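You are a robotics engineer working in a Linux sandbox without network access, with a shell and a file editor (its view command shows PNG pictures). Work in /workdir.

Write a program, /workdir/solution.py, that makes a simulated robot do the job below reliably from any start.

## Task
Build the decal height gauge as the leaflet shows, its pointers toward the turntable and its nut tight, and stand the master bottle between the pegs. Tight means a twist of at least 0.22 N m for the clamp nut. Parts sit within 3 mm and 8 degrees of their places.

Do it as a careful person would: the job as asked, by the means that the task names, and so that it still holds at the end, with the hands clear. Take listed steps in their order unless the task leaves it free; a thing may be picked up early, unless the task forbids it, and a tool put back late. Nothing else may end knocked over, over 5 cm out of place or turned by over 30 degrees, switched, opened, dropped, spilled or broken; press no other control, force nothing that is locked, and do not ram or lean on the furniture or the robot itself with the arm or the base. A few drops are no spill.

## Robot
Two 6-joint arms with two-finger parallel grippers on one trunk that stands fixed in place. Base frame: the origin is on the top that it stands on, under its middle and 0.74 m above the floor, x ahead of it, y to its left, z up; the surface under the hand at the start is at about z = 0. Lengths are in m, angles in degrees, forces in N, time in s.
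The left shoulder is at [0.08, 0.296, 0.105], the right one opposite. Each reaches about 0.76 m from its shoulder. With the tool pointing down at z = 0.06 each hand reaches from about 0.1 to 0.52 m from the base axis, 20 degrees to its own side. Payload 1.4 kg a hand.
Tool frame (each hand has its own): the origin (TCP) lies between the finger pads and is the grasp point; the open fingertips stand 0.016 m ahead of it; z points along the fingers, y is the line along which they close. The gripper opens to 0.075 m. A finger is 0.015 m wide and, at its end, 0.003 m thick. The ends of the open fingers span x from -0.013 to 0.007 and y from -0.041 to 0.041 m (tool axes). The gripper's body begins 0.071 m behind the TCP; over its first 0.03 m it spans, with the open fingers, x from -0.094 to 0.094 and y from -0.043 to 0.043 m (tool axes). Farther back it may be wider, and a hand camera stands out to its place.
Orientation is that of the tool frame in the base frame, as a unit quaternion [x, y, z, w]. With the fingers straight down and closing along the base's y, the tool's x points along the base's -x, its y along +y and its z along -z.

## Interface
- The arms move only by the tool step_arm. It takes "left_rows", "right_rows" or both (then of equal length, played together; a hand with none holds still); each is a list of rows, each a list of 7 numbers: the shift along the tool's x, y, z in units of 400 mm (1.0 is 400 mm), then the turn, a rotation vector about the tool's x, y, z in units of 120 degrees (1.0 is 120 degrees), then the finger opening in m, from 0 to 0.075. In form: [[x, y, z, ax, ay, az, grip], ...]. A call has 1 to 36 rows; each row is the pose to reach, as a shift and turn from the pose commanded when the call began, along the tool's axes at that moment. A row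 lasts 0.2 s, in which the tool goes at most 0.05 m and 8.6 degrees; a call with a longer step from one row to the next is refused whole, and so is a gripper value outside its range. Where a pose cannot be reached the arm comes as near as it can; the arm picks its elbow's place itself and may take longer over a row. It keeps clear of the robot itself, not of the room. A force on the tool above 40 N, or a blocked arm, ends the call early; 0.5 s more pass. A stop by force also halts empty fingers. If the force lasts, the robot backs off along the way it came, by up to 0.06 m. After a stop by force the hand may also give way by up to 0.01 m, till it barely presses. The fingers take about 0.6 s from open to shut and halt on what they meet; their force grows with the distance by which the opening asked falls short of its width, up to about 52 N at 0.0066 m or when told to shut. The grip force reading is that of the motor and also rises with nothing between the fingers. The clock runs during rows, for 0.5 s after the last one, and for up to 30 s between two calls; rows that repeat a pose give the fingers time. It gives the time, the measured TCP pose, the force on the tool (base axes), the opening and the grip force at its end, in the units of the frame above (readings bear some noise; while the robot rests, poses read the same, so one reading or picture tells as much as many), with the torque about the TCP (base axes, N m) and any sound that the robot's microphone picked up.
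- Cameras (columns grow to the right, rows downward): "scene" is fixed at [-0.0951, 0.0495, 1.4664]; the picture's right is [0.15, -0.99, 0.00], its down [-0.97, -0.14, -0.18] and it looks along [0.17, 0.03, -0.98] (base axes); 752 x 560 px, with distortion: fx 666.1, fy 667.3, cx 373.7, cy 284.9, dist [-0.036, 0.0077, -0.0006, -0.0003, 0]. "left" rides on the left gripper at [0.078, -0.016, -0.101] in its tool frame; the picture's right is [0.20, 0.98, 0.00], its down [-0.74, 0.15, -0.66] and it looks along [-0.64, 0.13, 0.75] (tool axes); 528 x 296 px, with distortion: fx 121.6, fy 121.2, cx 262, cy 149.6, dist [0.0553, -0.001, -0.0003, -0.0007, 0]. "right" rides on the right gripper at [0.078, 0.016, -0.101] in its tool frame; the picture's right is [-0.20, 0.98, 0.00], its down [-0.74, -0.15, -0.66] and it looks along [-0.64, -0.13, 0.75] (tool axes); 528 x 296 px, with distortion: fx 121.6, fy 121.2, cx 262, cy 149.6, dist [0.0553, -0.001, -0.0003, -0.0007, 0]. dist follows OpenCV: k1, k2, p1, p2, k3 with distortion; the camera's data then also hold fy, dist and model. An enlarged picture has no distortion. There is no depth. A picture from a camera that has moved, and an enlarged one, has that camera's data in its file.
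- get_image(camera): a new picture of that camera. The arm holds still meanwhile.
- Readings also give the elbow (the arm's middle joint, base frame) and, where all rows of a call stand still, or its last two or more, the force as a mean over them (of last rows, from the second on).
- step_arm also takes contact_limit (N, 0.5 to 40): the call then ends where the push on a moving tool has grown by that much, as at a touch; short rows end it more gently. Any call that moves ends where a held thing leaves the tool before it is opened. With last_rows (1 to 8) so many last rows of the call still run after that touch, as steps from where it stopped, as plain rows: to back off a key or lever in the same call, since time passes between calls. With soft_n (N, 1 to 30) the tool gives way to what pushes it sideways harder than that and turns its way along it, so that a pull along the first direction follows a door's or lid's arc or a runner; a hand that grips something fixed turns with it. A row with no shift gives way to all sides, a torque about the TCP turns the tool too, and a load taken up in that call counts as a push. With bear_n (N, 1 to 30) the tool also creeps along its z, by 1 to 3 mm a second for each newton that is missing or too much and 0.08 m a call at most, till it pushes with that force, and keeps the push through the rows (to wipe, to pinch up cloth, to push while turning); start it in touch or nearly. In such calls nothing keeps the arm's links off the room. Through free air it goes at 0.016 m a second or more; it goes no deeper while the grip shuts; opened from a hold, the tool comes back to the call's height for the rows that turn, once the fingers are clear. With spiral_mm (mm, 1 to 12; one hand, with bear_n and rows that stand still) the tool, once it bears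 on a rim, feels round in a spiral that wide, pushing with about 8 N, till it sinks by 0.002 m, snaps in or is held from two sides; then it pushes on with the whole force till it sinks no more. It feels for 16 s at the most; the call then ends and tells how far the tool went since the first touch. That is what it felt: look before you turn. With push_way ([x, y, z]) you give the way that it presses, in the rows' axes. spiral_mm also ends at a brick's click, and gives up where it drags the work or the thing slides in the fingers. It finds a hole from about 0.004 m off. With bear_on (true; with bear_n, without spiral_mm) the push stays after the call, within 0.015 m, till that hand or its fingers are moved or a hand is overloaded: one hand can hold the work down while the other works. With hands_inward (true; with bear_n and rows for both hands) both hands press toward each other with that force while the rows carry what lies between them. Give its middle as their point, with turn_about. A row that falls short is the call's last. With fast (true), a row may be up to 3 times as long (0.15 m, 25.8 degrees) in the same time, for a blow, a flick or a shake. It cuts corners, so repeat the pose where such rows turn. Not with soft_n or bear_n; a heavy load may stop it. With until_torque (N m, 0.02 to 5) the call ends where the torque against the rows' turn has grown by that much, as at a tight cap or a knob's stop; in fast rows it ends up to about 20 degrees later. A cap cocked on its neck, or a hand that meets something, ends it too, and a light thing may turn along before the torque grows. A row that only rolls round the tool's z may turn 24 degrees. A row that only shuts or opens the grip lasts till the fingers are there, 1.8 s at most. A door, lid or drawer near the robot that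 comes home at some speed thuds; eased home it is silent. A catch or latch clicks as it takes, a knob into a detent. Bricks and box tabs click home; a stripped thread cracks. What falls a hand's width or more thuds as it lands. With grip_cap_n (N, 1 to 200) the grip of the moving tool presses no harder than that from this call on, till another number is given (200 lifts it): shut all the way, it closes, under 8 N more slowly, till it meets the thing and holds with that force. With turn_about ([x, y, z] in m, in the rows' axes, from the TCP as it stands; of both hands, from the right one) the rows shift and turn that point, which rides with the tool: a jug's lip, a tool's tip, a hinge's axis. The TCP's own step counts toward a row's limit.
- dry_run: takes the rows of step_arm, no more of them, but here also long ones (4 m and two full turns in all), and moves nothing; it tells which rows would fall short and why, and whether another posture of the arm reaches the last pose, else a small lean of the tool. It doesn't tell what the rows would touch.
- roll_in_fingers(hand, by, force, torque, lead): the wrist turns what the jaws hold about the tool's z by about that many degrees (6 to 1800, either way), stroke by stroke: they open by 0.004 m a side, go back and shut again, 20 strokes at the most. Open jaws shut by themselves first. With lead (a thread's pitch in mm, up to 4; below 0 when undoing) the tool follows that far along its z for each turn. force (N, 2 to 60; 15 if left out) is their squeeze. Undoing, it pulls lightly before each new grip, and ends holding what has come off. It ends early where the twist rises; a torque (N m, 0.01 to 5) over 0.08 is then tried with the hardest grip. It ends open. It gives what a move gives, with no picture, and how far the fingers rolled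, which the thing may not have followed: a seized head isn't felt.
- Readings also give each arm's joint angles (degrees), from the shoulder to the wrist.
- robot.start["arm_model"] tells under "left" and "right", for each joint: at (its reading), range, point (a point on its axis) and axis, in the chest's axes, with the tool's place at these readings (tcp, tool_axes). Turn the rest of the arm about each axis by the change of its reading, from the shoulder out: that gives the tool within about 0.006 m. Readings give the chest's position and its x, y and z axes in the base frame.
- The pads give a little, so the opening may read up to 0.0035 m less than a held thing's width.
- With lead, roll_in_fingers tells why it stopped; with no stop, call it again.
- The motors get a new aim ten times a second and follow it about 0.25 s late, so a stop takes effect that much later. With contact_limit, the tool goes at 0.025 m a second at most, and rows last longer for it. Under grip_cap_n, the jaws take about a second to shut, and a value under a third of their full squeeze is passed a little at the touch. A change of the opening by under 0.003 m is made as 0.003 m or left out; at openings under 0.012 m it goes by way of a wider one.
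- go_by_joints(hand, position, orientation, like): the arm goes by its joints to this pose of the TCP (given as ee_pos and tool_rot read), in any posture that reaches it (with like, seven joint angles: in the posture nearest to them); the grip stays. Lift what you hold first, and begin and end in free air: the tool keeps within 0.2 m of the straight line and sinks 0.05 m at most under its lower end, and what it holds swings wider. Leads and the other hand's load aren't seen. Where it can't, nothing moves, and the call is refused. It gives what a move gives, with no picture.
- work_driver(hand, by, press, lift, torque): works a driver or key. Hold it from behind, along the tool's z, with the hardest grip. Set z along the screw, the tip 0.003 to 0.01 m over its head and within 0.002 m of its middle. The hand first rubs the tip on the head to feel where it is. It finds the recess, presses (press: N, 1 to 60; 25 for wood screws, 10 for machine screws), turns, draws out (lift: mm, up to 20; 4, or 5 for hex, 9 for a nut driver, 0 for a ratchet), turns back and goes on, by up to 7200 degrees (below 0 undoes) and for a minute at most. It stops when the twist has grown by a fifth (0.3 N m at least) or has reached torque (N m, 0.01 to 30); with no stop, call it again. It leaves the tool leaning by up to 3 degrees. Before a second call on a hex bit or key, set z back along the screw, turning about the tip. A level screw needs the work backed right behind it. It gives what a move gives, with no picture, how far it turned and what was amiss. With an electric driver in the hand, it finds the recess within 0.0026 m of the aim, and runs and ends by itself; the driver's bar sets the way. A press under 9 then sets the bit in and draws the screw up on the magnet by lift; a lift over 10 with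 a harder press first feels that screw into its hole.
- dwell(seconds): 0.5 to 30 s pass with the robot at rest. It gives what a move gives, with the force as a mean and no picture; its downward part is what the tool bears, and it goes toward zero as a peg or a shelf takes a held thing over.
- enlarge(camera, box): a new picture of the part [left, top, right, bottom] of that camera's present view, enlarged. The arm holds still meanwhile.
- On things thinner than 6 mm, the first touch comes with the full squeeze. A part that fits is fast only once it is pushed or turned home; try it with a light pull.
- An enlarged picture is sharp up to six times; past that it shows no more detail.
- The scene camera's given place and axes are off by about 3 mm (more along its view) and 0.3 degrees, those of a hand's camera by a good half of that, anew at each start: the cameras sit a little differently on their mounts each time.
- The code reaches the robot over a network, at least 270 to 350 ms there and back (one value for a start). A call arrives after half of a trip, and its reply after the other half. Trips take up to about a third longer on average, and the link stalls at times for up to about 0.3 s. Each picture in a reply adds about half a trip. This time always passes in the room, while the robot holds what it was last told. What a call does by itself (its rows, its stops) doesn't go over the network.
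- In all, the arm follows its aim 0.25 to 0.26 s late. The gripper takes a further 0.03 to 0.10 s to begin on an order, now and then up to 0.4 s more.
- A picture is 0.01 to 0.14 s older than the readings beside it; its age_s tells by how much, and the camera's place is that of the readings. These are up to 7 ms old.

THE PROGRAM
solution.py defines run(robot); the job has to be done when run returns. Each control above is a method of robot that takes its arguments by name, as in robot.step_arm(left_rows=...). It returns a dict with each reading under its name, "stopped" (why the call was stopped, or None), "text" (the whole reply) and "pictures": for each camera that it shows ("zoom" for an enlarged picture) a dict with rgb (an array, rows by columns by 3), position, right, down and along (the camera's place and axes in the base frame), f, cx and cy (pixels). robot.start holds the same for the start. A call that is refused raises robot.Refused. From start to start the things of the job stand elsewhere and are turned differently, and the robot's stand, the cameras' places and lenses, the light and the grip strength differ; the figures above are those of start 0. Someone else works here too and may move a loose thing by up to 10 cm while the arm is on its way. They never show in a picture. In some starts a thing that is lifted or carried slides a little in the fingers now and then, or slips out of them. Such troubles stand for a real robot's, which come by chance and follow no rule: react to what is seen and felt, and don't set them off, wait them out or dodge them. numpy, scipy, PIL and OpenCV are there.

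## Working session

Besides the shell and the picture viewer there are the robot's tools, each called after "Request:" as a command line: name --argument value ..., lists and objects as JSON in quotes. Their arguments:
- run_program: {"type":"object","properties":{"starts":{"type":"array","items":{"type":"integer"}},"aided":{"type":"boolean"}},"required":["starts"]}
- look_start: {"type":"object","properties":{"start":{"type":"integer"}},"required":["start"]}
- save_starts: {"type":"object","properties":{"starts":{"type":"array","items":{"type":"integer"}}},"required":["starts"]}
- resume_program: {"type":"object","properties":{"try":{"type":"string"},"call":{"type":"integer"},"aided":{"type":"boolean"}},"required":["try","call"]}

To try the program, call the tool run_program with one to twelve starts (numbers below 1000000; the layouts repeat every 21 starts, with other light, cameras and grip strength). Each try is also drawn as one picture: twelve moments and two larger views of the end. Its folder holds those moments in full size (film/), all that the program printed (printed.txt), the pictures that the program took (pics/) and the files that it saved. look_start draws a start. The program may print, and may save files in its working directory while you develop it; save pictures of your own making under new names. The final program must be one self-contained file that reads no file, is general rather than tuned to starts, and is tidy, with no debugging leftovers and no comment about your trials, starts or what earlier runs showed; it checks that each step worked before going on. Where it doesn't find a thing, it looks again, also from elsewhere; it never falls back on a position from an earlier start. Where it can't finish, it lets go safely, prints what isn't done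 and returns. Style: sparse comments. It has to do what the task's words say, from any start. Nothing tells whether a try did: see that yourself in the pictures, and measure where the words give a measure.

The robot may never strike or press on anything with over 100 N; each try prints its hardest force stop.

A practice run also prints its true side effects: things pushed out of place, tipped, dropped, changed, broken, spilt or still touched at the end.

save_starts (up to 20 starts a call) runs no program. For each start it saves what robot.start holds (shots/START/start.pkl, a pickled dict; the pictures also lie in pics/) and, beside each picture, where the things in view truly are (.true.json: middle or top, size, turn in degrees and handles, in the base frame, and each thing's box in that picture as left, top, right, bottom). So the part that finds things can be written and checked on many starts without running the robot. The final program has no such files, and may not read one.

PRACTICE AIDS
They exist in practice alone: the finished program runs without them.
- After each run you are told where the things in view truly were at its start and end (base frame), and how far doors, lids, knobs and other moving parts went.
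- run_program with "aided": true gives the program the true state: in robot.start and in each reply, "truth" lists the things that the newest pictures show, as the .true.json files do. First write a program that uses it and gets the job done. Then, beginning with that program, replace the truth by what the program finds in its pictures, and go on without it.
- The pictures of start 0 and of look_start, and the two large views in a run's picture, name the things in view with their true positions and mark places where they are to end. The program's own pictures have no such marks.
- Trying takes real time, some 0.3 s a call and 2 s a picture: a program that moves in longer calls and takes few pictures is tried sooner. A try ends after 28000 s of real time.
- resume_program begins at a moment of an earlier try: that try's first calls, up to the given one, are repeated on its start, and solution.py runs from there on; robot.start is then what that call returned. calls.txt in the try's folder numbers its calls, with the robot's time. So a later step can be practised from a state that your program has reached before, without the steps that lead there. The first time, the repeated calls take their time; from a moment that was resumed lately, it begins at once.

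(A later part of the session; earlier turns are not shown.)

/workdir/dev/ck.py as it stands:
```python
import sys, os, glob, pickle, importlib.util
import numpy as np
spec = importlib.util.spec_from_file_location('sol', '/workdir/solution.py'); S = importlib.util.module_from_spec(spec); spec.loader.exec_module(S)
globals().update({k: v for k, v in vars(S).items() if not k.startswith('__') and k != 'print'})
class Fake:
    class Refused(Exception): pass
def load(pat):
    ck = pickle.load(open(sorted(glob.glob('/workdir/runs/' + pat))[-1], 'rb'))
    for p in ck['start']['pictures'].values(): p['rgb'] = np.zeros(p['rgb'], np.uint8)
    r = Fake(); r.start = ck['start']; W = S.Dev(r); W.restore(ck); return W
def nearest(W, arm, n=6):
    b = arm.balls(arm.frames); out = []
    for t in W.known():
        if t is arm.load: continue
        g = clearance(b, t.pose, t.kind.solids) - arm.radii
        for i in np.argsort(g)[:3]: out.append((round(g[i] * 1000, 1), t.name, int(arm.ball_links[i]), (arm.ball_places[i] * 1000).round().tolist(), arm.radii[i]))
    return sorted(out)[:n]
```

```bash
cd /workdir; wc -l src/*; ls; cat src/h_plan.py
```

```text
   146 src/a_kin.py
   179 src/b_shapes.py
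   342 src/c_vision.py
   207 src/d_model.py
   266 src/e_sight.py
   177 src/f_arm.py
   158 src/g_room.py
   210 src/h_plan.py
   210 src/i_job.py
   355 src/j_build.py
   135 src/k_nut.py
  2385 total
build.py
dev
pics
runs
shots
solution.py
src
start0
from g_room import *
# ---
# Choosing how to take a part. A stance gives the tool in the part's frame, how far short of its station it must let
# go, how far it rises from there, and the slant at which it comes to a part that the closing jaws will turn.

Stance = namedtuple('Stance', 'cost tool short rise slant opening angles', defaults=[None] * 5)
Move = namedtuple('Move', 'cost arm grip pick place station')
Pull = namedtuple('Pull', 'cost arm tool way angles')
NO_MOVE = Move(math.inf, *[None] * 5)
TILTS = np.array([-135, -126, -110, -90, -70, -57, -43, -32, -24, -12, 0, 10, 20, 28, 35, 42, 45, 47, 51, 54, 57, 61, 66, 78, 90, 102, 114, 122]) * DEG
SPARE = 0.005  # Between an open finger and its part.
FINGER_END = (FINGER_RINGS[:, :2].reshape(-1, 3) + [0.6, 0, 1]) * MM - PAD
FINGERTIP = np.array([0, 0, 0.0158])


def cheapest(moves):
    return min(moves, key=lambda move: move.cost, default=NO_MOVE)


def stands(T):
    return T[2, 2] > 0.9


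def copies(kind, T, tool):
    """The turns about its axis that leave a part alike; of a lying round one, those that keep the jaws level."""
    if kind.folds or abs(T[2, 2]) > 0.9:
        return spin(np.arange(kind.folds or 24) * 2 * math.pi / (kind.folds or 24))
    return spin(math.atan2(T[2, 1], T[2, 0]) - math.atan2(tool[1, 1], tool[0, 1]) + np.array([1, -1]) * math.pi / 2)


def grasps(kind, T):
    """Poses of the tool in the frame of a part that rests as at T, but for the part's symmetry; by grip and tilt."""
    found, up = {}, T[2, :3]
    for hold in kind.grips:
        for tilt in TILTS:
            height = max(hold.z, kind.floor + 2 * MM - (FINGER_END @ aimed(0, tilt)[2, :3]).min())
            if height > kind.height + 4.5 * MM:
                if stands(T):
                    continue
                height = hold.z
            tool = spin(hold.heading) @ shift(hold.ahead, 0, height) @ aimed(0, tilt) @ shift(*-PAD)
            if not stands(T):
                tools = [tool for tool in copies(kind, T, tool) @ tool if abs((T @ tool)[2, 1]) < 0.1]
                if not tools:
                    continue
                tool = min(tools, key=lambda tool: (T @ tool)[2, 2])
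                sunk = T[2, 3] + (kind.shape.a @ up).min() + 2 * MM - apply(T @ tool, FINGER_END + PAD)[:, 2].min()
                tool = shift(*up * max(sunk, 0)) @ tool
            found[hold, tilt] = tool
    return found


def slants(kind, rest, T, width):
    """Turns of the tool: about its fingers for a slim round part that stands, else about the upright."""
    if kind.folds or not stands(rest):
        return [T[2, :3] * angle * DEG for angle in (-28, -14, 14, 28)]
    return [EZ * angle * DEG for angle in (-33, -20, 20, 33) if width * abs(angle) < 0.55 and T[2, 0] < -0.7]


def stances(room, kind, stations, tools, slanted=False):
    """For each station, and each grasp that works there, the best way to hold the tool."""
    arm, rows, best = room.arm, [], [{} for _ in stations]
    for n, station in enumerate(stations):
        rest = station.at(0)
        top, middle = apply(rest, kind.shape.a)[:, 2].max(), apply(rest, kind.shape.middle)
        for (hold, tilt), base in tools.items():
            for tool in copies(kind, rest, base) @ base:
                T, short = rest @ tool, 0.0
                if abs(T[2, 1]) > 0.1 or T[2, 2] > 0.1:
                    continue
                if station.threaded and T[2, 2] < -0.45:
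                    palm = apply(tool, (0, 0, -0.059))
                    headroom = palm[2] + (palm[:2] @ tool[:2, 2] + 0.004 * abs(T[2, 0])) / T[2, 2] - 0.008
                    short = max(0.0, station.depth - headroom)
                rise = max(station.depth + 0.02, top + 0.012 - T[2, 3] - ((FINGER_END + PAD) @ T[2, :3]).min())
                lever = norm((T[:3, :3] @ PAD + T[:3, 3] - middle)[:2])
                cost = short / 0.03 + 1.2 * (T[2, 0] + 0.15) ** 2 + 1.5 * hold.awkward + 400 * lever ** 2
                cost += 0.4 * kind.weight * (1 - T[2, 2] ** 2)
                for turn in [0 * EZ] + (slants(kind, rest, T, hold.width) if slanted else []):
                    slant = shift(*PAD) @ pose(rot(turn)) @ shift(*-PAD) if turn.any() else np.eye(4)
                    opening = hold.width + 2 * SPARE + 0.022 * norm(turn)
                    rows.append((n, (hold, tilt), T @ slant, Stance(cost + 7 * norm(turn), tool, short, rise, slant, opening)))
    if not rows:
        return best
    heights = np.array([np.linspace(row[3].short, row[3].rise, 3) for row in rows])
    angles = arm.solve(shift(z=heights) @ np.array([row[2] for row in rows])[:, None])
    ok = np.flatnonzero((arm.leeway(angles).min(1) > 2.5 * DEG) & (np.abs(angles[:, :, 4]) < 70 * DEG).all(1))
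    for part in np.array_split(ok, len(ok) // 100 + 1) if len(ok) else ():
        postures = angles[part].reshape(-1, 6)
        gaps = room.gaps(postures, np.repeat([rows[i][3].opening for i in part], 3)).reshape(-1, 3).min(1)
        costs = room.unease(postures).reshape(-1, 3).max(1) + 0.7 * np.maximum(0, 2 - gaps / MM)
        for i, cost in zip(part[gaps > 0.6 * MM], costs[gaps > 0.6 * MM]):
            n, key, T, stance = rows[i]
            stance = stance._replace(cost=stance.cost + cost, angles=angles[i, 0])
            best[n][key] = cheapest([stance, best[n].get(key, stance)])
    return best


def best_move(arm, picks, places, station):
    return cheapest(Move(picks[key].cost + places[key].cost, arm, key[0], picks[key], places[key], station) for key in places)


def free_stations(sight, room, thing, rest, aside=False):
    """Free places on the bench for a part, in several turns: where both arms reach, or out of their ways."""
    kind, dice = thing.kind, np.random.default_rng(2)
    points = ground((0.25, 0), (0.4, 0.8), 0.03, 0.03).reshape(-1, 3)
    points = points[sight.on_bench(points, 0.06)]
    roots = np.array([arm.origin[:3, 3] for arm in sight.arms])
    reach = norm((points[:, None] - roots)[..., :2])
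    rank = reach.max(1) + dice.uniform(0, 0.15, len(points))
    if aside:
        goals = [other.middle for other in sight.known() if other is sight.plate or other.name in ORDER and other is not thing]
        ways = np.vstack([np.linspace(root, goal, 15) for root in roots for goal in goals if norm(goal - root) < 0.76])
        rank = -np.minimum(norm((points[:, None] - ways)[..., :2]).min(1), 0.2) + dice.uniform(0, 0.03, len(points))
    handy = (reach.min(1) > 0.2) & (reach.min(1) < 0.55) & (norm(points[:, :2]) > 0.14)
    points = points[handy][np.argsort(rank[handy])]
    stations, centred = [], shift(*-apply(rest, kind.shape.middle) * [1, 1, 0]) @ rest
    folds = kind.folds if stands(rest) else 1
    yaws = np.arange(0, 360 / folds, 30) * DEG if folds else [0.0]
    for yaw in yaws:
        T = shift(points[:, 0], points[:, 1]) @ spin(yaw) @ centred
        outline = apply(T, kind.shape.skin[::8]) * [1, 1, 0] + [0, 0, 0.006]
        free = (room.to_things(outline, 0.0, 1.0) > 0.02) & sight.on_bench(outline, 0.03).all(1)
        stations += [Station(U) for U in T[free][:max(5, 24 // len(yaws))]]
    return stations


class Planner:
    """Plans for one part, as if certain others were out of the way."""

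    def __init__(self, sight, thing, source, without=()):
        self.sight, self.thing, self.source = sight, thing, source
        self.tools = grasps(thing.kind, source.at(0))
        self.rooms = [Room(sight, arm, alone=True, without=without) for arm in sight.arms]
        self.rooms_after = [Room(sight, arm, alone=True, without=(thing, *without)) for arm in sight.arms]

    def picks(self, slanted):
        found = [stances(room, self.thing.kind, [self.source], self.tools, slanted)[0] for room in self.rooms]
        return [{key: stance for key, stance in picks.items() if not stance.short} for picks in found]

    def moves(self, picks, stations, tools):
        """For each station the best move that starts with one of each arm's picks."""
        places = [stances(room, self.thing.kind, stations, {key: tools[key] for key in pick})
                  for room, pick in zip(self.rooms_after, picks)]
        return [cheapest(best_move(arm, pick, place[n], station) for arm, pick, place in zip(self.sight.arms, picks, places))
                for n, station in enumerate(stations)]

    def move_toward(self, target, slanted):
        """A move to the target, or to a free place from which the part can get there."""
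        kind, picks = self.thing.kind, self.picks(slanted)
        best = self.moves(picks, [target], self.tools)[0]
        for rest in kind.rests[:1 if stands(self.source.at(0)) else 2]:
            if best.cost > 8 and any(picks):
                stations, tools = free_stations(self.sight, self.rooms_after[0], self.thing, rest), grasps(kind, rest)
                ends = [stances(room, kind, [target], tools)[0] for room in self.rooms_after]
                for first, second in zip(self.moves(picks, stations, self.tools), self.moves(ends, stations, tools)):
                    best = cheapest([best, first._replace(cost=first.cost + second.cost + 2)])
        return best

    def move_aside(self):
        stations = free_stations(self.sight, self.rooms_after[0], self.thing, np.eye(4), True)
        moves = self.moves(self.picks(False), stations, self.tools)
        return cheapest(move._replace(cost=move.cost + 0.1 * n) for n, move in enumerate(moves))

    def cramp(self, room, outlines):
        """How hard a part with each of these outlines is to get at: far out, or close to things or to the robot."""
        reach = np.min([norm((outlines.mean(1) - arm.origin[:3, 3])[:, :2]) for arm in self.sight.arms], 0)
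        free = np.minimum(room.to_things(outlines, 0.0, 1.0), clearance(outlines, np.eye(4), FEET).min(1) - 0.04)
        return 40 * np.maximum(reach - 0.42, 0) + 70 * np.maximum(0.03 - free, 0)

    def pulls(self, room):
        """Ways to shift a part with the shut fingertips: in its hole if it is flat, else from behind it."""
        arm, kind, rest = room.arm, self.thing.kind, self.source.at(0)
        outline, out = apply(rest, kind.shape.skin[::4]) + [0, 0, 0.004], rest[:2, 3] - arm.origin[:2, 3]
        bearing, flat = math.atan2(out[1], out[0]), stands(rest) and kind.height < 1.3 * kind.grips[0].width
        tilt, heading, roll = np.reshape(np.meshgrid((10, 25, 35, 42, 48, 53, 57), (0, -15, 15, -30, 30, -70, 70), (-90, 0, 90)), (3, -1))
        tools = aimed(bearing + heading * DEG, tilt * DEG) @ spin(roll * DEG) @ shift(*-FINGERTIP)
        fingers = apply(tools, np.vstack([FINGER_POINTS, FINGER_POINTS * [1, -1, 1]]))
        ways = np.vstack([turns(2, bearing + np.arange(16) * math.pi / 8)[..., 0] * length for length in (0.1, 0.065, 0.03)])
        gains, found = self.cramp(room, outline[None]) - self.cramp(room, outline + ways[:, None]), []
        need = min(room.to_things(outline[None], 0.0, 1.0)[0] - MM, 2 * MM)
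        for gain, way in zip(np.sort(gains)[::-1], ways[np.argsort(gains)[::-1]]):
            steps = np.vstack([0.025 * EZ, np.linspace(0 * way, way, 5), way + 0.025 * EZ])
            swept = outline + steps[2:6, None]
            if len(found) > 5 or room.to_things(swept, 0.0, 1.0).min() < need or not self.sight.on_bench(swept, 0.01).all():
                continue
            spots, ahead = apply(rest, (0, 0, kind.height - 4 * MM)), way / norm(way)
            if not flat:
                spots = np.append(apply(rest, kind.shape.middle)[:2], apply(rest, kind.shape.a)[:, 2].min() + 7 * MM)
                front = np.where(fingers[..., 2] + spots[2] < outline[:, 2].max(), fingers @ ahead, 0).max(1)
                spots = spots - np.outer(front + ((spots - outline) @ ahead).max() + 4 * MM, ahead)
            T = pose(p=spots) @ tools
            angles = arm.solve(pose(p=steps) @ T[:, None])
            fit = np.flatnonzero(arm.leeway(angles).min(1) > 2.5 * DEG)
            if len(fit):
                fit = fit[room.gaps(angles[fit].reshape(-1, 6), 0.0, None, True).reshape(-1, 7).min(1) > 1.5 * MM]
            if len(fit):
                costs = room.unease(angles[fit].reshape(-1, 6)).reshape(-1, 7).max(1) + tilt[fit] / 20
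                k, cost = fit[costs.argmin()], costs.min() + 12 - gain + 15 * (gain < 1) + 4 * (not flat)
                found.append(Pull(cost, arm, shift(*-rest[:3, 3]) @ T[k], way, angles[k, 1]))
        return found

    def plan(self, target):
        """The next step that brings the part nearer to its target."""
        best = self.move_toward(target, False)
        if best.cost > 10 and not self.source.depth:
            best = cheapest([best, self.move_toward(target, True)])
        if best.cost > 14 and not self.source.depth:
            best = cheapest([best, *(pull for room in self.rooms_after for pull in self.pulls(room))])
        return best
```

```bash
cd /workdir; cat dev/drop.py; cat dev/plan2.py; ps aux | grep python | head
```

```text
from plan2 import *
def case(seed):
    dice = np.random.default_rng(seed); s = int(dice.integers(21)); W = world(s, seed); k = int(dice.integers(len(ORDER)))
    for n in ORDER[:k]: t = W.things[n]; W.put_on(t, W.seats[n], W.seats[n].local); t.placed = True
    t = W.things[ORDER[k]]; a, b = t.middle[:2], W.seats[t.name].at(0)[:2, 3]
    while True:
        r = int(dice.integers(len(t.kind.rests))); rest = t.kind.rests[r]
        p = a + (b - a) * dice.uniform() + dice.normal(0, 0.04, 2)
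        T = shift(*p) @ spin(dice.uniform(0, 7)) @ shift(*-apply(rest, t.kind.shape.middle) * [1, 1, 0]) @ rest
        if clearance(np.array([*p, 0.001]), W.plate.pose, W.plate.kind.solids) < 0: T = shift(z=0.012) @ T
        P = apply(T, t.kind.shape.skin)
        if all(clearance(P, o.pose, o.kind.solids).min() > -0.0012 for o in W.known() if o is not t) and W.on_bench(P).all() and clearance(P, np.eye(4), FEET).min() > 0: break
    W.settle(t, T, 1)
    return s, W, t, r
if __name__ == '__main__':
    for seed in map(int, sys.argv[1].split(',')) if len(sys.argv) < 3 else range(int(sys.argv[1]), int(sys.argv[2])):
        s, W, t, r = case(seed); t0 = time.time(); m = t.middle
        near = min((clearance(apply(t.pose, t.kind.shape.skin) + [0, 0, 0.003], o.pose, o.kind.solids).min(), o.name) for o in W.known() if o is not t)
        print(seed, 'L', s, t.name, 'rest', r, (m * 1000).round(), f'{near[1]} {near[0]*1000:.0f}', '->', fit(W, t), f'{time.time()-t0:.0f}s', flush=True)
from ck import *
import time
RUNS = {0: '028_start126', 1: '028_start106', 2: '036_start1031', 3: '028_start108', 4: '028_start109', 5: '036_start1013', 6: '028_start111', 7: '028_start112', 8: '036_start1058',
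        9: '028_start114', 10: '033_start1039', 11: '036_start1019', 12: '028_start117', 13: '028_start118', 14: '036_start1022', 15: '033_start1044', 16: '033_start1045', 17: '033_start1004',
        18: '036_start123', 19: '033_start1048', 20: '036_start1028'}
S.LOG = lambda *a: None
def put(a, q): a.q = q - a.offsets(q, 0); a.aim = a.q.copy(); a.lean = a.lean * 0
def world(s, seed=0):
    W = load(RUNS[s] + '/ck_*_bush*'); dice = np.random.default_rng(seed * 100 + s)
    for th in W.things.values(): th.witness = None
    for a in W.arms:
        if seed: W.belief.x[a.root.part][:3] += dice.normal(0, 1, 3) * [0.005, 0.005, 0.002]
        a.shunned = []
    def travel(a, q, grip=None):
        if W.room(a).path(a.angles, q, a.gap) is None: raise Trouble('no way')
        put(a, q); a.parked = False
    W.travel = travel; W.absent = [t.name for t in W.missing()]; W.missing = lambda: []
    return W
def fit(W, t):
    n = t.name; goal = W.seats[n]; txt = n[:3] if n not in STACK else n[0] + n.split()[1][0]
    for a in W.arms: a.shunned = []
    for k in range(10 if t.known else 0):
        t1 = time.time()
        try: p, m = Builder.next_step(W, t)
        except Trouble as e: return txt + f':FAIL({time.time()-t1:.0f}s)'
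        a = m.arm; slow = f'({time.time()-t1:.0f}s)' * (time.time() - t1 > 8)
        postures = [m.angles] if isinstance(m, Pull) else np.linspace(m.pick.angles, m.place.angles, 4)
        try: W.park(a.other, postures)
        except Trouble: txt += ':PARK'
        q0 = a.angles; a.parked = False
        if isinstance(m, Pull):
            q1 = a.solve(shift(*p.pose[:3, 3] + 0.025 * EZ) @ m.tool); p1 = Room(W, a).path(q0, q1, 0)
            txt += f':PULL{a.hand[0]}{norm(m.way)*1000:.0f}c{m.cost:.0f}' + ('' if p1 else 'P1') + slow
            if p1: W.settle(p, shift(*m.way) @ p.pose, 1); put(a, q1)
            else: a.shunned.append(postures[0])
            continue
        q1 = a.solve(shift(z=m.pick.rise) @ p.pose @ m.pick.tool @ m.pick.slant); q2 = a.solve(shift(z=m.place.rise) @ m.station.at(0) @ m.place.tool)
        tilt = math.acos(np.clip(-(p.pose @ m.pick.tool)[2, 2], -1, 1)) / DEG; sl = norm(rotvec(m.pick.slant[:3, :3])) / DEG; was = p.pose; t1 = time.time()
        p1 = Room(W, a).path(q0, q1, m.pick.opening); put(a, q1); p.attach(a.fingers, inv(m.pick.tool), np.zeros(6)); a.load = p
        p2 = Room(W, a).path(q1, q2, m.grip.width); a.load = None
        bd = Room(W, a).to_body(np.array([m.pick.angles, m.place.angles, q1, q2])).min() * 1000
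        txt += ':' + (f'[{p.name}]' if p is not t else '') + f'{a.hand[0]}{tilt:.0f}' + 'A' * m.grip.awkward + (f'S{sl:.0f}' if sl else '') + (f'c{m.cost:.0f}' if m.cost > 6 else '') + (f'B{bd:.0f}' if bd < 5 else '') + ('' if p1 else 'P1') + ('' if p2 else 'P2') + slow + f'<{time.time()-t1:.0f}s>' * (time.time() - t1 > 8)
        if not (p1 and p2):
            W.settle(p, was, 1); put(a, q0); a.shunned.append(postures[-1 if p1 else 0]); continue
        W.settle(p, m.station.at(0), 1); put(a, q2)
        if m.station is goal: return txt
    return txt + (':FAIL' if t.known else '?')
if __name__ == '__main__':
  for seed in map(int, sys.argv[1].split(',')):
    for s in [int(a) for a in sys.argv[2:]] or range(21):
        W = world(s, seed); out = []; t0 = time.time()
        for n in ORDER:
            t = W.things[n]; goal = W.seats[n]; out.append(fit(W, t))
            W.put_on(t, goal, goal.local); t.placed = True
            if n == 'nut':
                try: out.append('T' + str(len(W.widest_swing(t)[2])))
                except Trouble: out.append('T:FAIL')
        print(s, seed, ' '.join(out), f'{time.time()-t0:.0f}s', flush=True)
agent    12525  0.0  0.0   4320  2656 ?        S    14:26   0:00 grep python
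```

```bash
cd /workdir; cat src/i_job.py src/j_build.py
```

```text
from h_plan import *
# ---
LARGEST_FIRST = ['plate', 'leaflet', 'bottle', 'rack', 'holder', *STACK[1::2], *STACK[::2], 'bush', 'cross', 'nut',
                 'bearing', 'washer', 'column', *PEGS]


class Explorer(Sight):
    """Moves the arms about to see things."""

    def __init__(self, robot):
        super().__init__(robot, Arm)
        self.arms[0].other, self.arms[1].other = self.arms[::-1]

    def missing(self):
        return [self.things[name] for name in LARGEST_FIRST if not self.things[name].known]

    def doubtful(self):
        return [thing for thing in self.known() if thing.witness is not None]

    def room(self, arm):
        """An arm's room; whatever has not been found for sure may stand anywhere."""
        unsure = self.missing() + self.doubtful()
        return Room(self, arm, max((thing.kind.height for thing in unsure if thing.name != 'holder'), default=0))

    def travel(self, arm, angles, grip=None):
        gap = arm.gap if grip is None else max(arm.gap, grip)
        corners = self.room(arm).path(arm.angles, angles, gap) if arm.leeway(angles) > -DEG else None
        if corners is None:
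            raise Trouble(f'no free way for the {arm.hand} arm')
        legs = [np.linspace(a, b, 25) for a, b in zip(corners, corners[1:])]
        if not arm.follow(legs, grip):
            way = np.vstack(legs)
            off = norm(way - arm.angles)
            if off.min() < 25 * DEG and (arm.holds or not arm.load):
                arm.follow([np.vstack([arm.angles, way[off.argmin()::-1]])])
            raise Trouble(f'the {arm.hand} arm was stopped on its way')
        if not arm.sure:
            arm.take_aim()

    def raise_hand(self, arm, height):
        """Takes a hand straight up, leaning it only as far as its wrist needs to."""
        T, side, lean, path = links(arm.aim)[5], turns(2, arm.aim[0])[:, 1], 0.0, [arm.aim]
        for z in np.linspace(T[2, 3], max(T[2, 3], height - arm.origin[2, 3]), 11)[1:]:
            while lean < 1.5:
                q = solve_joints(pose(rot(-lean * side) @ T[:3, :3], (*T[:2, 3], z)))
                if q[3] < max(84 * DEG, arm.aim[3] + 1e-3):
                    path.append(q)
                    break
                lean += 0.5 * DEG
        arm.play(paced(np.array(path), 0.7))
        arm.take_aim()

    def bench_cells(self):
        cells = apply(self.plate.pose, ground(BENCH.mean(0), (BENCH[1] - BENCH[0]) / 2 - 0.015, 0.03, 0.015).reshape(-1, 3))
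        reach = np.array([norm(cells - arm.origin[:3, 3]) for arm in self.arms]).min(0)
        cells = cells[(reach < 0.75) & (reach > 0.11) & (norm(cells) > 0.06)]
        for thing in self.known():
            if thing.name in ('leaflet', 'bottle'):
                cells = cells[clearance(cells, thing.pose, thing.kind.solids) > 0.005]
        return cells

    def in_sight(self, view, points):
        X = apply(inv(view.camera.pose), points)
        seen = view.shows(X) & (norm(X) < 1.7 * MM * view.f * (1 if view.camera is self.scene else 0.9))
        screens = self.screens(view)
        screens.radii = screens.radii + 0.012
        seen[seen] = ~screens.hide(X[seen])
        return seen

    def viewpoint(self, room, points, hand_worth, busy=None):
        """Free postures that leave most of the points open to the scene camera, or show them to the hand's."""
        arm, eye = room.arm, self.scene.pose[:3, 3]
        tries = self.dice.uniform(*np.array([(-110, -28, -45, 15, -35, -100), (110, 30, 30, 82, 35, 100)]) * DEG, (1000, 6))
        if not hand_worth:
            tries[:, 4:] = 0
        tries = tries[room.gaps(tries, OPEN, None, True) > 0.028]
        if busy is not None and len(tries):
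            apart = np.minimum(room.apart(arm.root.pose @ links(tries), busy), 0.08)
            tries = tries[apart > apart.max() - 0.008]
        tries = tries[:120]
        frames = arm.root.pose @ links(tries)
        X, big = points - eye, arm.radii > 0.018
        fixed = Screens([(thing.kind.shape, shift(*-eye) @ thing.pose) for thing in self.known() if thing.kind.height > 0.1],
                        room.balls[:, :3] - eye, room.balls[:, 3])
        clear, worth = ~fixed.hide(X), []
        for F, balls, angles in zip(frames, arm.balls(frames), tries):
            gain = 1.0 * (clear & ~Screens.crossed(X, balls[big] - eye, arm.radii[big] + 0.02).any(1))
            Y = apply(inv(F[5] @ arm.camera.local), points)
            behind_hand = (np.abs(Y[:, 0]) < 0.7 * Y[:, 2]) & (Y[:, 1] > 0)
            shown = (np.abs(Y[:, :2]) < Y[:, 2:] * [1.4, 0.85]).all(1) & (norm(Y) < 0.5) & ~behind_hand
            crowding = max(0.0, 0.3 - F[5, 1, 3] * arm.side) + max(0.0, 0.25 - norm(F[5, :3, 3] - self.plate.middle))
            worth.append(np.maximum(gain, hand_worth * shown).mean() - 0.02 * abs(angles[0]) - crowding * (not hand_worth))
        return tries[np.argsort(worth)[::-1][:4]]

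    def go_to_any(self, arm, postures):
        for angles in postures:
            try:
                self.travel(arm, angles)
                return True
            except Trouble:
                continue
        return False

    def inspect(self, camera, lying):
        view = self.panorama(camera)
        self.track_all(view)
        if camera.bench is None:
            self.learn_bench(view)
        for thing in map(self.things.get, LARGEST_FIRST if camera.bench is not None else ()):
            like_paper = thing.kind.colour in ('white', 'steel', 'mirror') and not self.things['leaflet'].known
            if not thing.known and not like_paper and (self.plate.known or thing is self.plate):
                if 0 < self.find(view, thing, lying) < (0.65 if stands(thing.pose) else 0.75) and thing.name in ORDER:
                    thing.witness = camera.pose[:3, 3]
        return view

    def get_ready(self):
        """Finds the plate, and with it the bench, while the hands come up to where nothing stands."""
        self.inspect(self.scene, 0)
        for arm in self.arms:
            if not self.plate.known:
                self.inspect(arm.camera, 0)
            self.raise_hand(arm, 0.31)
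        self.inspect(self.scene, 0)
        for swing, roll in itertools.product((0, 35, -35), (100, 0, -100)):
            for arm in self.arms:
                if not self.plate.known:
                    posture = np.array([swing * arm.side, -22, -10, 80, 0, roll * arm.side]) * DEG
                    arm.follow([np.linspace(arm.angles, posture, 20)], contact_limit=12)
                    self.inspect(arm.camera, 0)
            if not self.plate.known:
                self.inspect(self.scene, 0)
        if not self.plate.known:
            raise Defeat('the base plate is nowhere to be seen')

    def calibrate(self):
        """Shows the known things to each hand's camera, as the arms stand some degrees off their readings."""
        for turn in range(2):
            for arm in self.arms:
                points = [thing.middle for thing in self.known()] + list(apply(self.plate.pose, self.plate.kind.shape.skin[::16]))
                self.go_to_any(arm, self.viewpoint(self.room(arm), np.array(points), 10.0))
                self.inspect(arm.camera, 0)
                self.park(arm)

    def survey(self, wanted):
        """Looks from ever new places until the wanted things are found and all doubtful ones were seen from two."""
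        cells = self.bench_cells()
        unseen = np.ones(len(cells), bool)
        for turn in range(7):
            found = all(thing.known for thing in wanted)
            if found and (turn > 3 or not self.doubtful()):
                break
            if unseen.mean() < 0.02:
                unseen[:] = True
            for thing in self.missing() if turn == 4 else ():
                thing.refuted = []
            points = np.array([thing.middle for thing in self.doubtful()]) if found else cells[unseen]
            for arm in self.arms:
                self.go_to_any(arm, self.viewpoint(self.room(arm), points, 2.0 if found or turn > 1 else 0.5))
            for camera in (self.scene, *(arm.camera for arm in self.arms)):
                if self.missing() or self.doubtful():
                    view = self.inspect(camera, 0.62 if turn < 1 else 0.52)
                    unseen &= ~self.in_sight(view, cells) | (turn > 1 and camera is self.scene)
        for thing in self.doubtful():
            thing.witness = None

    def park(self, arm, postures=()):
        """Takes an arm out of the scene camera's way and out of that of the other arm in these postures."""
        room, other = self.room(arm), arm.other
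        busy = np.vstack([np.column_stack(other.hull(other.root.pose @ links(angles)))
                          for angles in (other.angles, *postures) if np.isfinite(angles).all()])
        clear = min(room.gaps(arm.angles[None], OPEN, None, True)[0], room.apart(arm.frames[None], busy)[0] - 0.02) > 0.02
        if arm.parked and clear:
            return
        points = [thing.middle + [0, 0, 0.03] for thing in self.known() if thing.name in ORDER and not thing.placed]
        points += list(apply(self.plate.pose, [(x, 0, z) for x in (-0.07, 0.04) for z in (0.04, 0.1, 0.16, 0.22)]))
        arm.parked = self.go_to_any(arm, self.viewpoint(room, np.array(points), 0, busy))
        if len(postures) and not (arm.parked or clear):
            raise Trouble(f'the {arm.hand} arm cannot get out of the way')

    def glance(self, camera, point, radius):
        """A picture of all within the radius of a point."""
        X = apply(inv(camera.pose), point)
        zoom = camera.size[1] / camera.focal[1] / 2 * max(X[2], 0) ** 2 / norm(X) / radius
        return self.photo(camera, camera.box(point, np.clip(zoom, 1.25, 6)))

    def look(self, arm, focus, point, radius):
        view = self.glance(arm.camera, point, radius)
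        if not arm.load:
            self.track_fingers(view, arm)
        return self.track_all(view, focus)

    def look_for(self, thing, near):
        """Searches about a place for a thing that is not where it was."""
        thing.known, point = False, np.array([*near[:2], 0.02])
        for camera in (self.scene, *(arm.camera for arm in self.arms)):
            X = apply(inv(camera.pose), point)
            if camera is self.scene or norm(X) < min(0.45, 1.6 * X[2]):
                view = self.glance(camera, point, 0.13 + thing.kind.shape.radius)
                self.track_all(view)
                if camera.bench is None:
                    self.learn_bench(view)
                if camera.bench is not None and self.find(view, thing, 0.6, near[:2], 0.14):
                    return

    def catch_up(self):
        """Finds the things again that the last pictures have missed; tells whether any had moved."""
        missed = [(thing, thing.middle) for thing in self.known() if thing.misses]
        for thing, place in missed:
            self.look_for(thing, place)
        return any(not thing.known or norm(thing.middle - place) > 0.008 for thing, place in missed)
from i_job import *
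# ---
STUD_TOP, SQUARE_TOP = 0.206, 0.179  # Above the column's foot.
THREAD = 0.007  # Where the nut meets the thread, above its home.
HOVER = 0.004


class Builder(Explorer):
    """Takes the parts to their seats."""

    def __init__(self, robot):
        super().__init__(robot)
        plate, cross, column, spindle = self.plate, self.things['cross'], self.things['column'], shift(SPINDLE * MM)
        self.seats = {'bush': Station(spindle @ shift(z=0.012), plate, 0.022),
                      'bearing': Station(spindle @ shift(z=0.012), plate, 0.022),
                      'cross': Station(spindle @ shift(z=0.023) @ spin(45 * DEG), plate, 0.011),
                      'column': Station(shift(SOCKET * MM, 0, 0.013), plate, 0.019),
                      'bottle': Station(shift(z=0.014), cross, 0.016)}
        for name, turn in zip(PEGS, QUARTERS):
            self.seats[name] = Station(turn @ shift(PEG_CIRCLE * MM, 0, 0.003), cross, 0.011)
        z = 0.024
        for name in STACK + ['washer']:
            self.seats[name] = Station(shift(z=z), column, STUD_TOP - z, True)
            z += KINDS[name].height
        self.home, self.tight = Station(shift(z=z), column), False
        self.seats['nut'] = Station(shift(z=z + THREAD), column, STUD_TOP - z - THREAD, True)

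    @staticmethod
    def tool_for(arm, T):
        """The pose of the tool that brings what it holds to T."""
        return T @ inv(arm.load.pose) @ arm.pose

    def jostle(self, station):
        """The cross turns and rocks at a touch, and the column has play in its socket."""
        cross, seat = self.things['cross'], self.seats['cross'].local
        if station.parent is cross:
            level = shift(*(cross.local - seat)[:2, 3]) @ seat @ spin(yaw_of(inv(seat) @ cross.local))
            cross.attach(self.plate, level, spread((0.25, 0.25, 0.15), (0.2, 0.2, 3)))
        if station.threaded:
            station.parent.loosen(spread(0, (0.3, 0.3, 0.7)))

    def still_there(self, arm, thing, spot):
        """Looks from a hand that has come over a part whether its plan for that spot still holds."""
        was = thing.pose
        seen = [self.look(arm, [thing], spot, radius)[0] for radius in (0.1, 0.02 + min(thing.kind.shape.radius, 0.04))]
        if not any(seen):
            thing.refuted.append(thing.middle)
            thing.misses = 1
        return not self.catch_up() and any(seen) and norm(apply(thing.pose @ inv(was), spot) - spot) < 0.012

    @staticmethod
    def take_hold(arm, thing, stance):
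        """Closed jaws centre a part and square it up; they leave how far in it sits and its pitch as they were."""
        felt = inv(arm.fingers.pose) @ thing.pose @ stance.tool
        off, pitch = (apply(felt, PAD) - PAD) * [1, 0, 1], rotvec(felt[:3, :3])[1]
        doubt = 1 + 6 * norm(rotvec(stance.slant[:3, :3]))
        thing.attach(arm.fingers, shift(*PAD + off) @ spin(pitch, 1) @ shift(*-PAD) @ inv(stance.tool),
                     spread((0.8 * doubt, 0.2, 0.8 * doubt), (0.4, doubt, 0.4)), PAD)
        thing.play, arm.load, arm.payload = spread((4, 0.3, 4), (1, 6, 1)), thing, thing.kind.weight

    def pick(self, thing, move):
        """Takes a part up; False if it turns out to be elsewhere."""
        arm, stance = move.arm, move.pick

        def grasp(height=0.0):
            return shift(z=height) @ thing.pose @ stance.tool @ stance.slant @ inv(arm.fingers.local)

        self.travel(arm, arm.solve(grasp(stance.rise)), stance.opening)
        if not self.still_there(arm, thing, apply(grasp(), PAD)):
            return False
        ahead, arm.exit, arm.span = grasp()[:3, 2] * [1, 1, 0], grasp(stance.rise), move.grip.width
        back = shift(*ahead / (norm(ahead) + 1e-9) * max(move.grip.ahead, -0.004))
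        if max(norm((T - back @ arm.exit)[:2, 3]) for T in (arm.pose, arm.aimed_pose)) > 2.5 * MM:
            arm.glide(back @ arm.exit)
        if not arm.glide(back @ grasp(HOVER)) or norm((arm.pose - arm.aimed_pose)[:3, 3]) > 0.012:
            raise Trouble(f'the hand met something over the {thing.name}')
        self.look(arm, [thing], apply(grasp(), PAD), 0.012 + min(thing.kind.shape.radius, 0.04))
        for attempt, allowed in enumerate((1.4, 1.8, 2.5, 4.5)):
            done = arm.glide(grasp(), 0.012, free=attempt > 0)
            miss = inv(grasp() @ shift(*PAD)) @ arm.pose @ shift(*PAD)
            if done and norm(miss[:3, 3]) < allowed * MM and norm(rotvec(miss[:3, :3])) < 2 * DEG:
                break
        else:
            raise Trouble(f'the hand met something beside the {thing.name}')
        before = arm.pose
        arm.set_grip(0.0)
        if not arm.holds:
            arm.set_grip(stance.opening)
            thing.loosen(thing.play)
            raise Trouble(f'the fingers did not close on the {thing.name}')
        self.take_hold(arm, thing, stance)
        if not arm.glide(shift(z=stance.rise) @ before, 0.04) or not arm.holds:
            raise Trouble(f'the {thing.name} did not come up')
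        arm.exit = None
        return True

    def draw_near(self, thing, pull):
        """Shifts a part that no hand can grip where it is."""
        arm = pull.arm

        def tool(height, way=0.0):
            return shift(*thing.pose[:3, 3] + way + height * EZ) @ pull.tool @ inv(arm.fingers.local)

        self.travel(arm, arm.solve(tool(0.025)), 0.0)
        if not self.still_there(arm, thing, thing.middle):
            return
        arm.exit = tool(0.025)
        for attempt in range(2):
            arm.glide(tool(0.009))
            self.look(arm, [thing], thing.middle, 0.04)
        arm.glide(tool(-MM), 0.012, free=False)
        arm.glide(tool(-MM, pull.way), 0.025, free=False)
        gone = (arm.pose - tool(0.0))[:3, 3] * [1, 1, 0]
        arm.exit = tool(0.025, gone)
        self.settle(thing, shift(*gone) @ thing.pose, 30)
        self.leave(arm)
        self.look_for(thing, thing.middle)

    def line_up(self, arm, station, turn):
        """Brings the held part right over the mouth of its station."""
        thing, height = arm.load, station.depth + HOVER
        focus = [thing] + [station.parent] * (station.parent not in (None, self.plate))
        for attempt in range(6):
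            foot = station.at(height)[:3, 3]
            size = min(thing.kind.shape.radius, 0.045) + 0.014 + 0.15 * (thing.kind.height > 0.1)
            middle = foot + [0, 0, 0.3 * thing.kind.height * (thing.kind.height > 0.1)]
            self.look(arm, focus, middle, 0.11 if attempt == 0 else size)
            if thing.kind.height > 0.1 and station.parent:
                self.look(arm, focus, foot, 0.04 + thing.kind.shape.high[0])
            miss = inv(station.at(height) @ turn) @ thing.pose
            off, askew = norm(miss[:3, 3] * [1, 1, 0.3]), norm(rotvec(miss[:3, :3]))
            if attempt and off < (1.3 + 2 * (station.parent is None)) * MM and askew < 1.5 * DEG:
                return
            if not arm.glide(self.tool_for(arm, station.at(height) @ turn), 0.035) or not arm.holds:
                raise Trouble(f'the {thing.name} could not be lined up')

    def sink(self, arm, station, turn, height):
        """Lowers the held part to a height over its seat, working it about if it catches; tells whether it got there."""
        thing = arm.load
        for radius in (0, 2 * MM, 3.5 * MM):
            if radius:
                lightly = station.at(max(height, station.height_of(thing.pose) - 3 * MM)) @ turn
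                circle = [twist([radius * math.cos(a), radius * math.sin(a), 0, 0, 0, 20 * radius * math.sin(2 * a)])
                          for a in np.arange(24) * math.pi / 10]
                arm.slide(arm.solve(self.tool_for(arm, lightly @ np.array(circle))), calm=0)
            done = arm.glide(self.tool_for(arm, station.at(height) @ turn), 0.03, free=False)
            self.jostle(station)
            if not arm.holds:
                raise Trouble(f'the {thing.name} left the fingers')
            if not done or station.height_of(thing.pose) < max(height + 2.5 * MM, (4 if station.parent else 10) * MM):
                return done
        return False

    def insert(self, move, turn):
        arm, station = move.arm, move.station
        end = move.place.short or -MM
        mouths = [station.depth, station.depth - STUD_TOP + SQUARE_TOP][:1 + station.threaded]
        for attempt in range(3):
            self.line_up(arm, station, turn)
            if all(self.sink(arm, station, turn, height) for height in [h - 0.006 for h in mouths if h - 0.008 > end] + [end]):
                return
            arm.glide(shift(z=station.depth + HOVER - station.height_of(arm.load.pose)) @ arm.pose, 0.03, free=False)
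        raise Trouble(f'the {arm.load.name} does not go home')

    def cross_error(self, arm):
        cross = self.things['cross']
        seen = self.look(arm, [cross], cross.middle, 0.065)[0]
        return yaw_of(inv(self.seats['cross'].at(0)) @ cross.pose) if seen else 0.0

    def square_cross(self, arm):
        """Turns the cross back to its bearing by the peg that a hand still holds in it."""
        cross = self.things['cross']
        for attempt in range(2):
            error, seat = self.cross_error(arm), self.seats['cross'].at(0)
            if abs(error) < 2.2 * DEG:
                return
            arm.glide(seat @ spin(-error) @ inv(seat) @ arm.aimed_pose, 0.01, free=False)
            cross.attach(self.plate, cross.local @ spin(-error), spread((0.3, 0.3, 0.15), (0.2, 0.2, 2)))

    def release(self, move, turn):
        arm, station, thing = move.arm, move.station, move.arm.load
        T = thing.pose
        arm.set_grip(move.place.opening)
        arm.load, arm.payload = None, 0.0
        if station.parent:
            self.put_on(thing, station, station.local)
        else:
            self.settle(thing, shift(*(T - station.local @ turn)[:2, 3]) @ station.local @ turn, 2)

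    @staticmethod
    def put_on(thing, station, local):
        turnable = bool(thing.kind.folds)
        thing.attach(station.parent, local, spread((0.5, 0.5, 2), (0.7, 0.7, 1.2 * turnable)))
        thing.known, thing.misses, thing.play = True, 0, spread((1, 1, 6), (3, 3, 5 * turnable))

    def leave(self, arm):
        """Takes a hand straight back to where it left the free air."""
        if arm.exit is not None:
            way_out, arm.exit = arm.exit, None
            arm.glide(way_out, free=False) if arm.load else arm.follow([arm.line(way_out, 12)], pace=0.4)

    def check_seat(self, arm, thing, seen=()):
        """Looks whether a part that was let go at its seat sits there; else, how far it got."""
        station, turnable = self.seats[thing.name], bool(thing.kind.folds)
        size = min(thing.kind.shape.radius, 0.05) + 0.02
        self.jostle(station)
        if not any([*seen, *self.look(arm, [thing], station.at(0.01)[:3, 3], size)]):
            self.look_along(arm, thing, station)
        height = station.height_of(thing.pose)
        if height > 3 * MM or norm((inv(station.at(0)) @ thing.pose)[:2, 2]) > 6 * DEG:
            raise Trouble(f'the {thing.name} is not on its seat')
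        thing.attach(station.parent, shift(z=-height * (thing.name != 'nut')) @ thing.local,
                     spread((0.3, 0.3, 0.15), (0.2, 0.2, 0.8 * turnable)))
        thing.placed, thing.play = True, spread(0.3, (0.5, 0.5, 4 * turnable))

    def look_along(self, arm, thing, station):
        """Searches the whole way onto a station for a part that may have stuck there."""
        rest = shift(z=-station.height_of(thing.pose)) @ thing.pose
        view = self.glance(arm.camera, station.at(station.depth / 2)[:3, 3], 0.03 + station.depth / 2 + thing.kind.height)
        thing.known = False
        self.track_all(view)
        screens = self.screens(view, thing)
        best = max((self.judge(view, thing, shift(z=z) @ rest, screens, True) for z in np.arange(0, station.depth + 0.004, 0.004)),
                   key=lambda sighting: sighting.score)
        if best.score < 0.4:
            self.settle(thing, rest, 30)
            thing.misses = 1
            raise Trouble(f'the {thing.name} is not at its seat')
        self.put_on(thing, station, inv(station.parent.pose) @ best.pose @ twist(best.fit.motion))

    def place(self, move):
        arm, station, thing = move.arm, move.station, move.arm.load
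        turn = move.place.tool @ inv(move.pick.tool)
        aside = self.plate.pose[:3, 0] * 0.02 * (station is self.seats['bottle'])
        self.travel(arm, arm.solve(self.tool_for(arm, shift(*aside) @ station.at(move.place.rise) @ turn)))
        try:
            self.insert(move, turn)
            if thing.name in PEGS and station.parent:
                self.square_cross(arm)
        finally:
            arm.exit = shift(z=move.place.rise - station.height_of(thing.pose)) @ arm.pose
        self.release(move, turn)
        seen = self.look(arm, [thing], station.at(0.01)[:3, 3], min(thing.kind.shape.radius, 0.05) + 0.02)
        self.leave(arm)
        if station.parent:
            self.check_seat(arm, thing, seen)
        if thing.placed and thing.name == PEGS[-1] and abs(self.cross_error(arm)) > 4.5 * DEG:
            thing.placed = False
            raise Trouble('the cross has turned')

    def put_down(self, arm):
        """Puts what a hand holds on a free place of the bench."""
        thing, room, moves = arm.load, Room(self, arm), []
        key, held = (grip(arm.span / MM, 0), 0), Stance(0.0, inv(thing.local))
        for rest in thing.kind.rests:
            stations = free_stations(self, room, thing, rest)
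            for station, places in zip(stations, stances(room, thing.kind, stations, {key: held.tool})):
                move = best_move(arm, {key: held}, places, station)
                moves.append(move._replace(cost=move.cost + 5 * (not stands(rest))))
        if cheapest(moves).cost == math.inf:
            raise Trouble(f'no place to put the {thing.name} down')
        self.place(cheapest(moves))

    def regain(self, arm):
        """After a mishap: gets the hand free and finds out what became of the part that it held."""
        thing = arm.load
        if thing is None or arm.holds:
            return self.leave(arm)
        station, T = self.seats[thing.name], thing.pose
        arm.load, arm.payload = None, 0.0
        arm.set_grip(arm.span + 2 * SPARE)
        self.settle(thing, T, 30)
        thing.misses = 1
        self.leave(arm)
        if (station.parent.placed or station.parent is self.plate) and norm((T - station.at(0))[:2, 3]) < 0.008:
            self.put_on(thing, station, station.local)
            self.check_seat(arm, thing)

    def find_again(self, thing):
        """Makes sure that a part, and all that stands tall and loose, is where it is believed to be."""
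        self.catch_up()
        for other in self.known():
            if other is thing or other.name in ('bottle', 'column') and not other.placed:
                self.track_all(self.glance(self.scene, other.middle, 0.2))
        self.catch_up()
        self.survey([other for other in self.missing() if other is thing or other.kind.height > 0.03])
        self.survey([thing])
        if not thing.known:
            raise Defeat(f'the {thing.name} is nowhere to be seen')

    def source_of(self, thing):
        T, seat = thing.pose, self.seats[thing.name]
        if thing.parent:
            return Station(T, None, max(seat.depth - seat.height_of(T), 0.0), seat.threaded)
        depths = [fixture.kind.height - T[2, 3] for fixture in map(self.things.get, ('rack', 'holder'))
                  if fixture.known and clearance(T[:3, 3] + MM * EZ, fixture.pose, fixture.kind.solids) < 0]
        return Station(T, None, max(depths, default=0.0))

    def next_step(self, thing):
        """The part to handle next for the sake of this one, and how: itself, or one that is in its way."""
        source, seat = self.source_of(thing), self.seats[thing.name]
        step = Planner(self, thing, source).plan(seat)
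        if thing.kind.two_sided and not stands(thing.pose):
            flipped = Station(thing.pose @ shift(z=thing.kind.height) @ spin(math.pi, 0))
            other = Planner(self, thing, flipped).plan(seat)
            if other.cost < step.cost:
                self.settle(thing, flipped.local, 3)
                source, step = flipped, other
        near = [other for other in self.known() if other.name in ORDER and other.parent is None and other is not thing
                and min(norm((other.middle - T[:3, 3])[:2]) for T in (thing.pose, seat.at(0))) < 0.08 + 1.2 * other.kind.height]
        near.sort(key=lambda other: -other.kind.height)
        for count, other in enumerate(near if step.cost > 12 else (), 1):
            if Planner(self, thing, source, near[:count]).plan(seat).cost < step.cost - 5:
                aside = Planner(self, other, self.source_of(other)).move_aside()
                if aside.cost < 10:
                    return other, aside
        if step.cost == math.inf:
            for other in (thing, *near):
                other.witness = self.scene.pose[:3, 3] if other.parent is None else None
            raise Trouble(f'no hand can take the {thing.name} to its seat')
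        return thing, step

    def advance(self, thing):
        self.find_again(thing)
        part, step = self.next_step(thing)
        arm, pulls = step.arm, isinstance(step, Pull)
        postures = [step.angles] if pulls else np.linspace(step.pick.angles, step.place.angles, 4)
        self.park(arm.other, postures)
        arm.shunned.append(postures[0])
        if pulls:
            return self.draw_near(part, step)
        if self.pick(part, step):
            arm.shunned[-1] = postures[-1]
            self.place(step)
        arm.shunned.pop()

    def fit_part(self, thing):
        mishap = False
        for arm in self.arms:
            arm.shunned = []
        for attempt in range(16):
            try:
                for arm in self.arms if mishap else ():
                    self.regain(arm)
                    if arm.load:
                        self.put_down(arm)
                mishap = False
                if not thing.placed:
                    self.advance(thing)
            except Trouble as trouble:
                print(trouble)
                mishap = True
            if thing.placed:
                return
        raise Defeat(f'the {thing.name} could not be fitted')
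```

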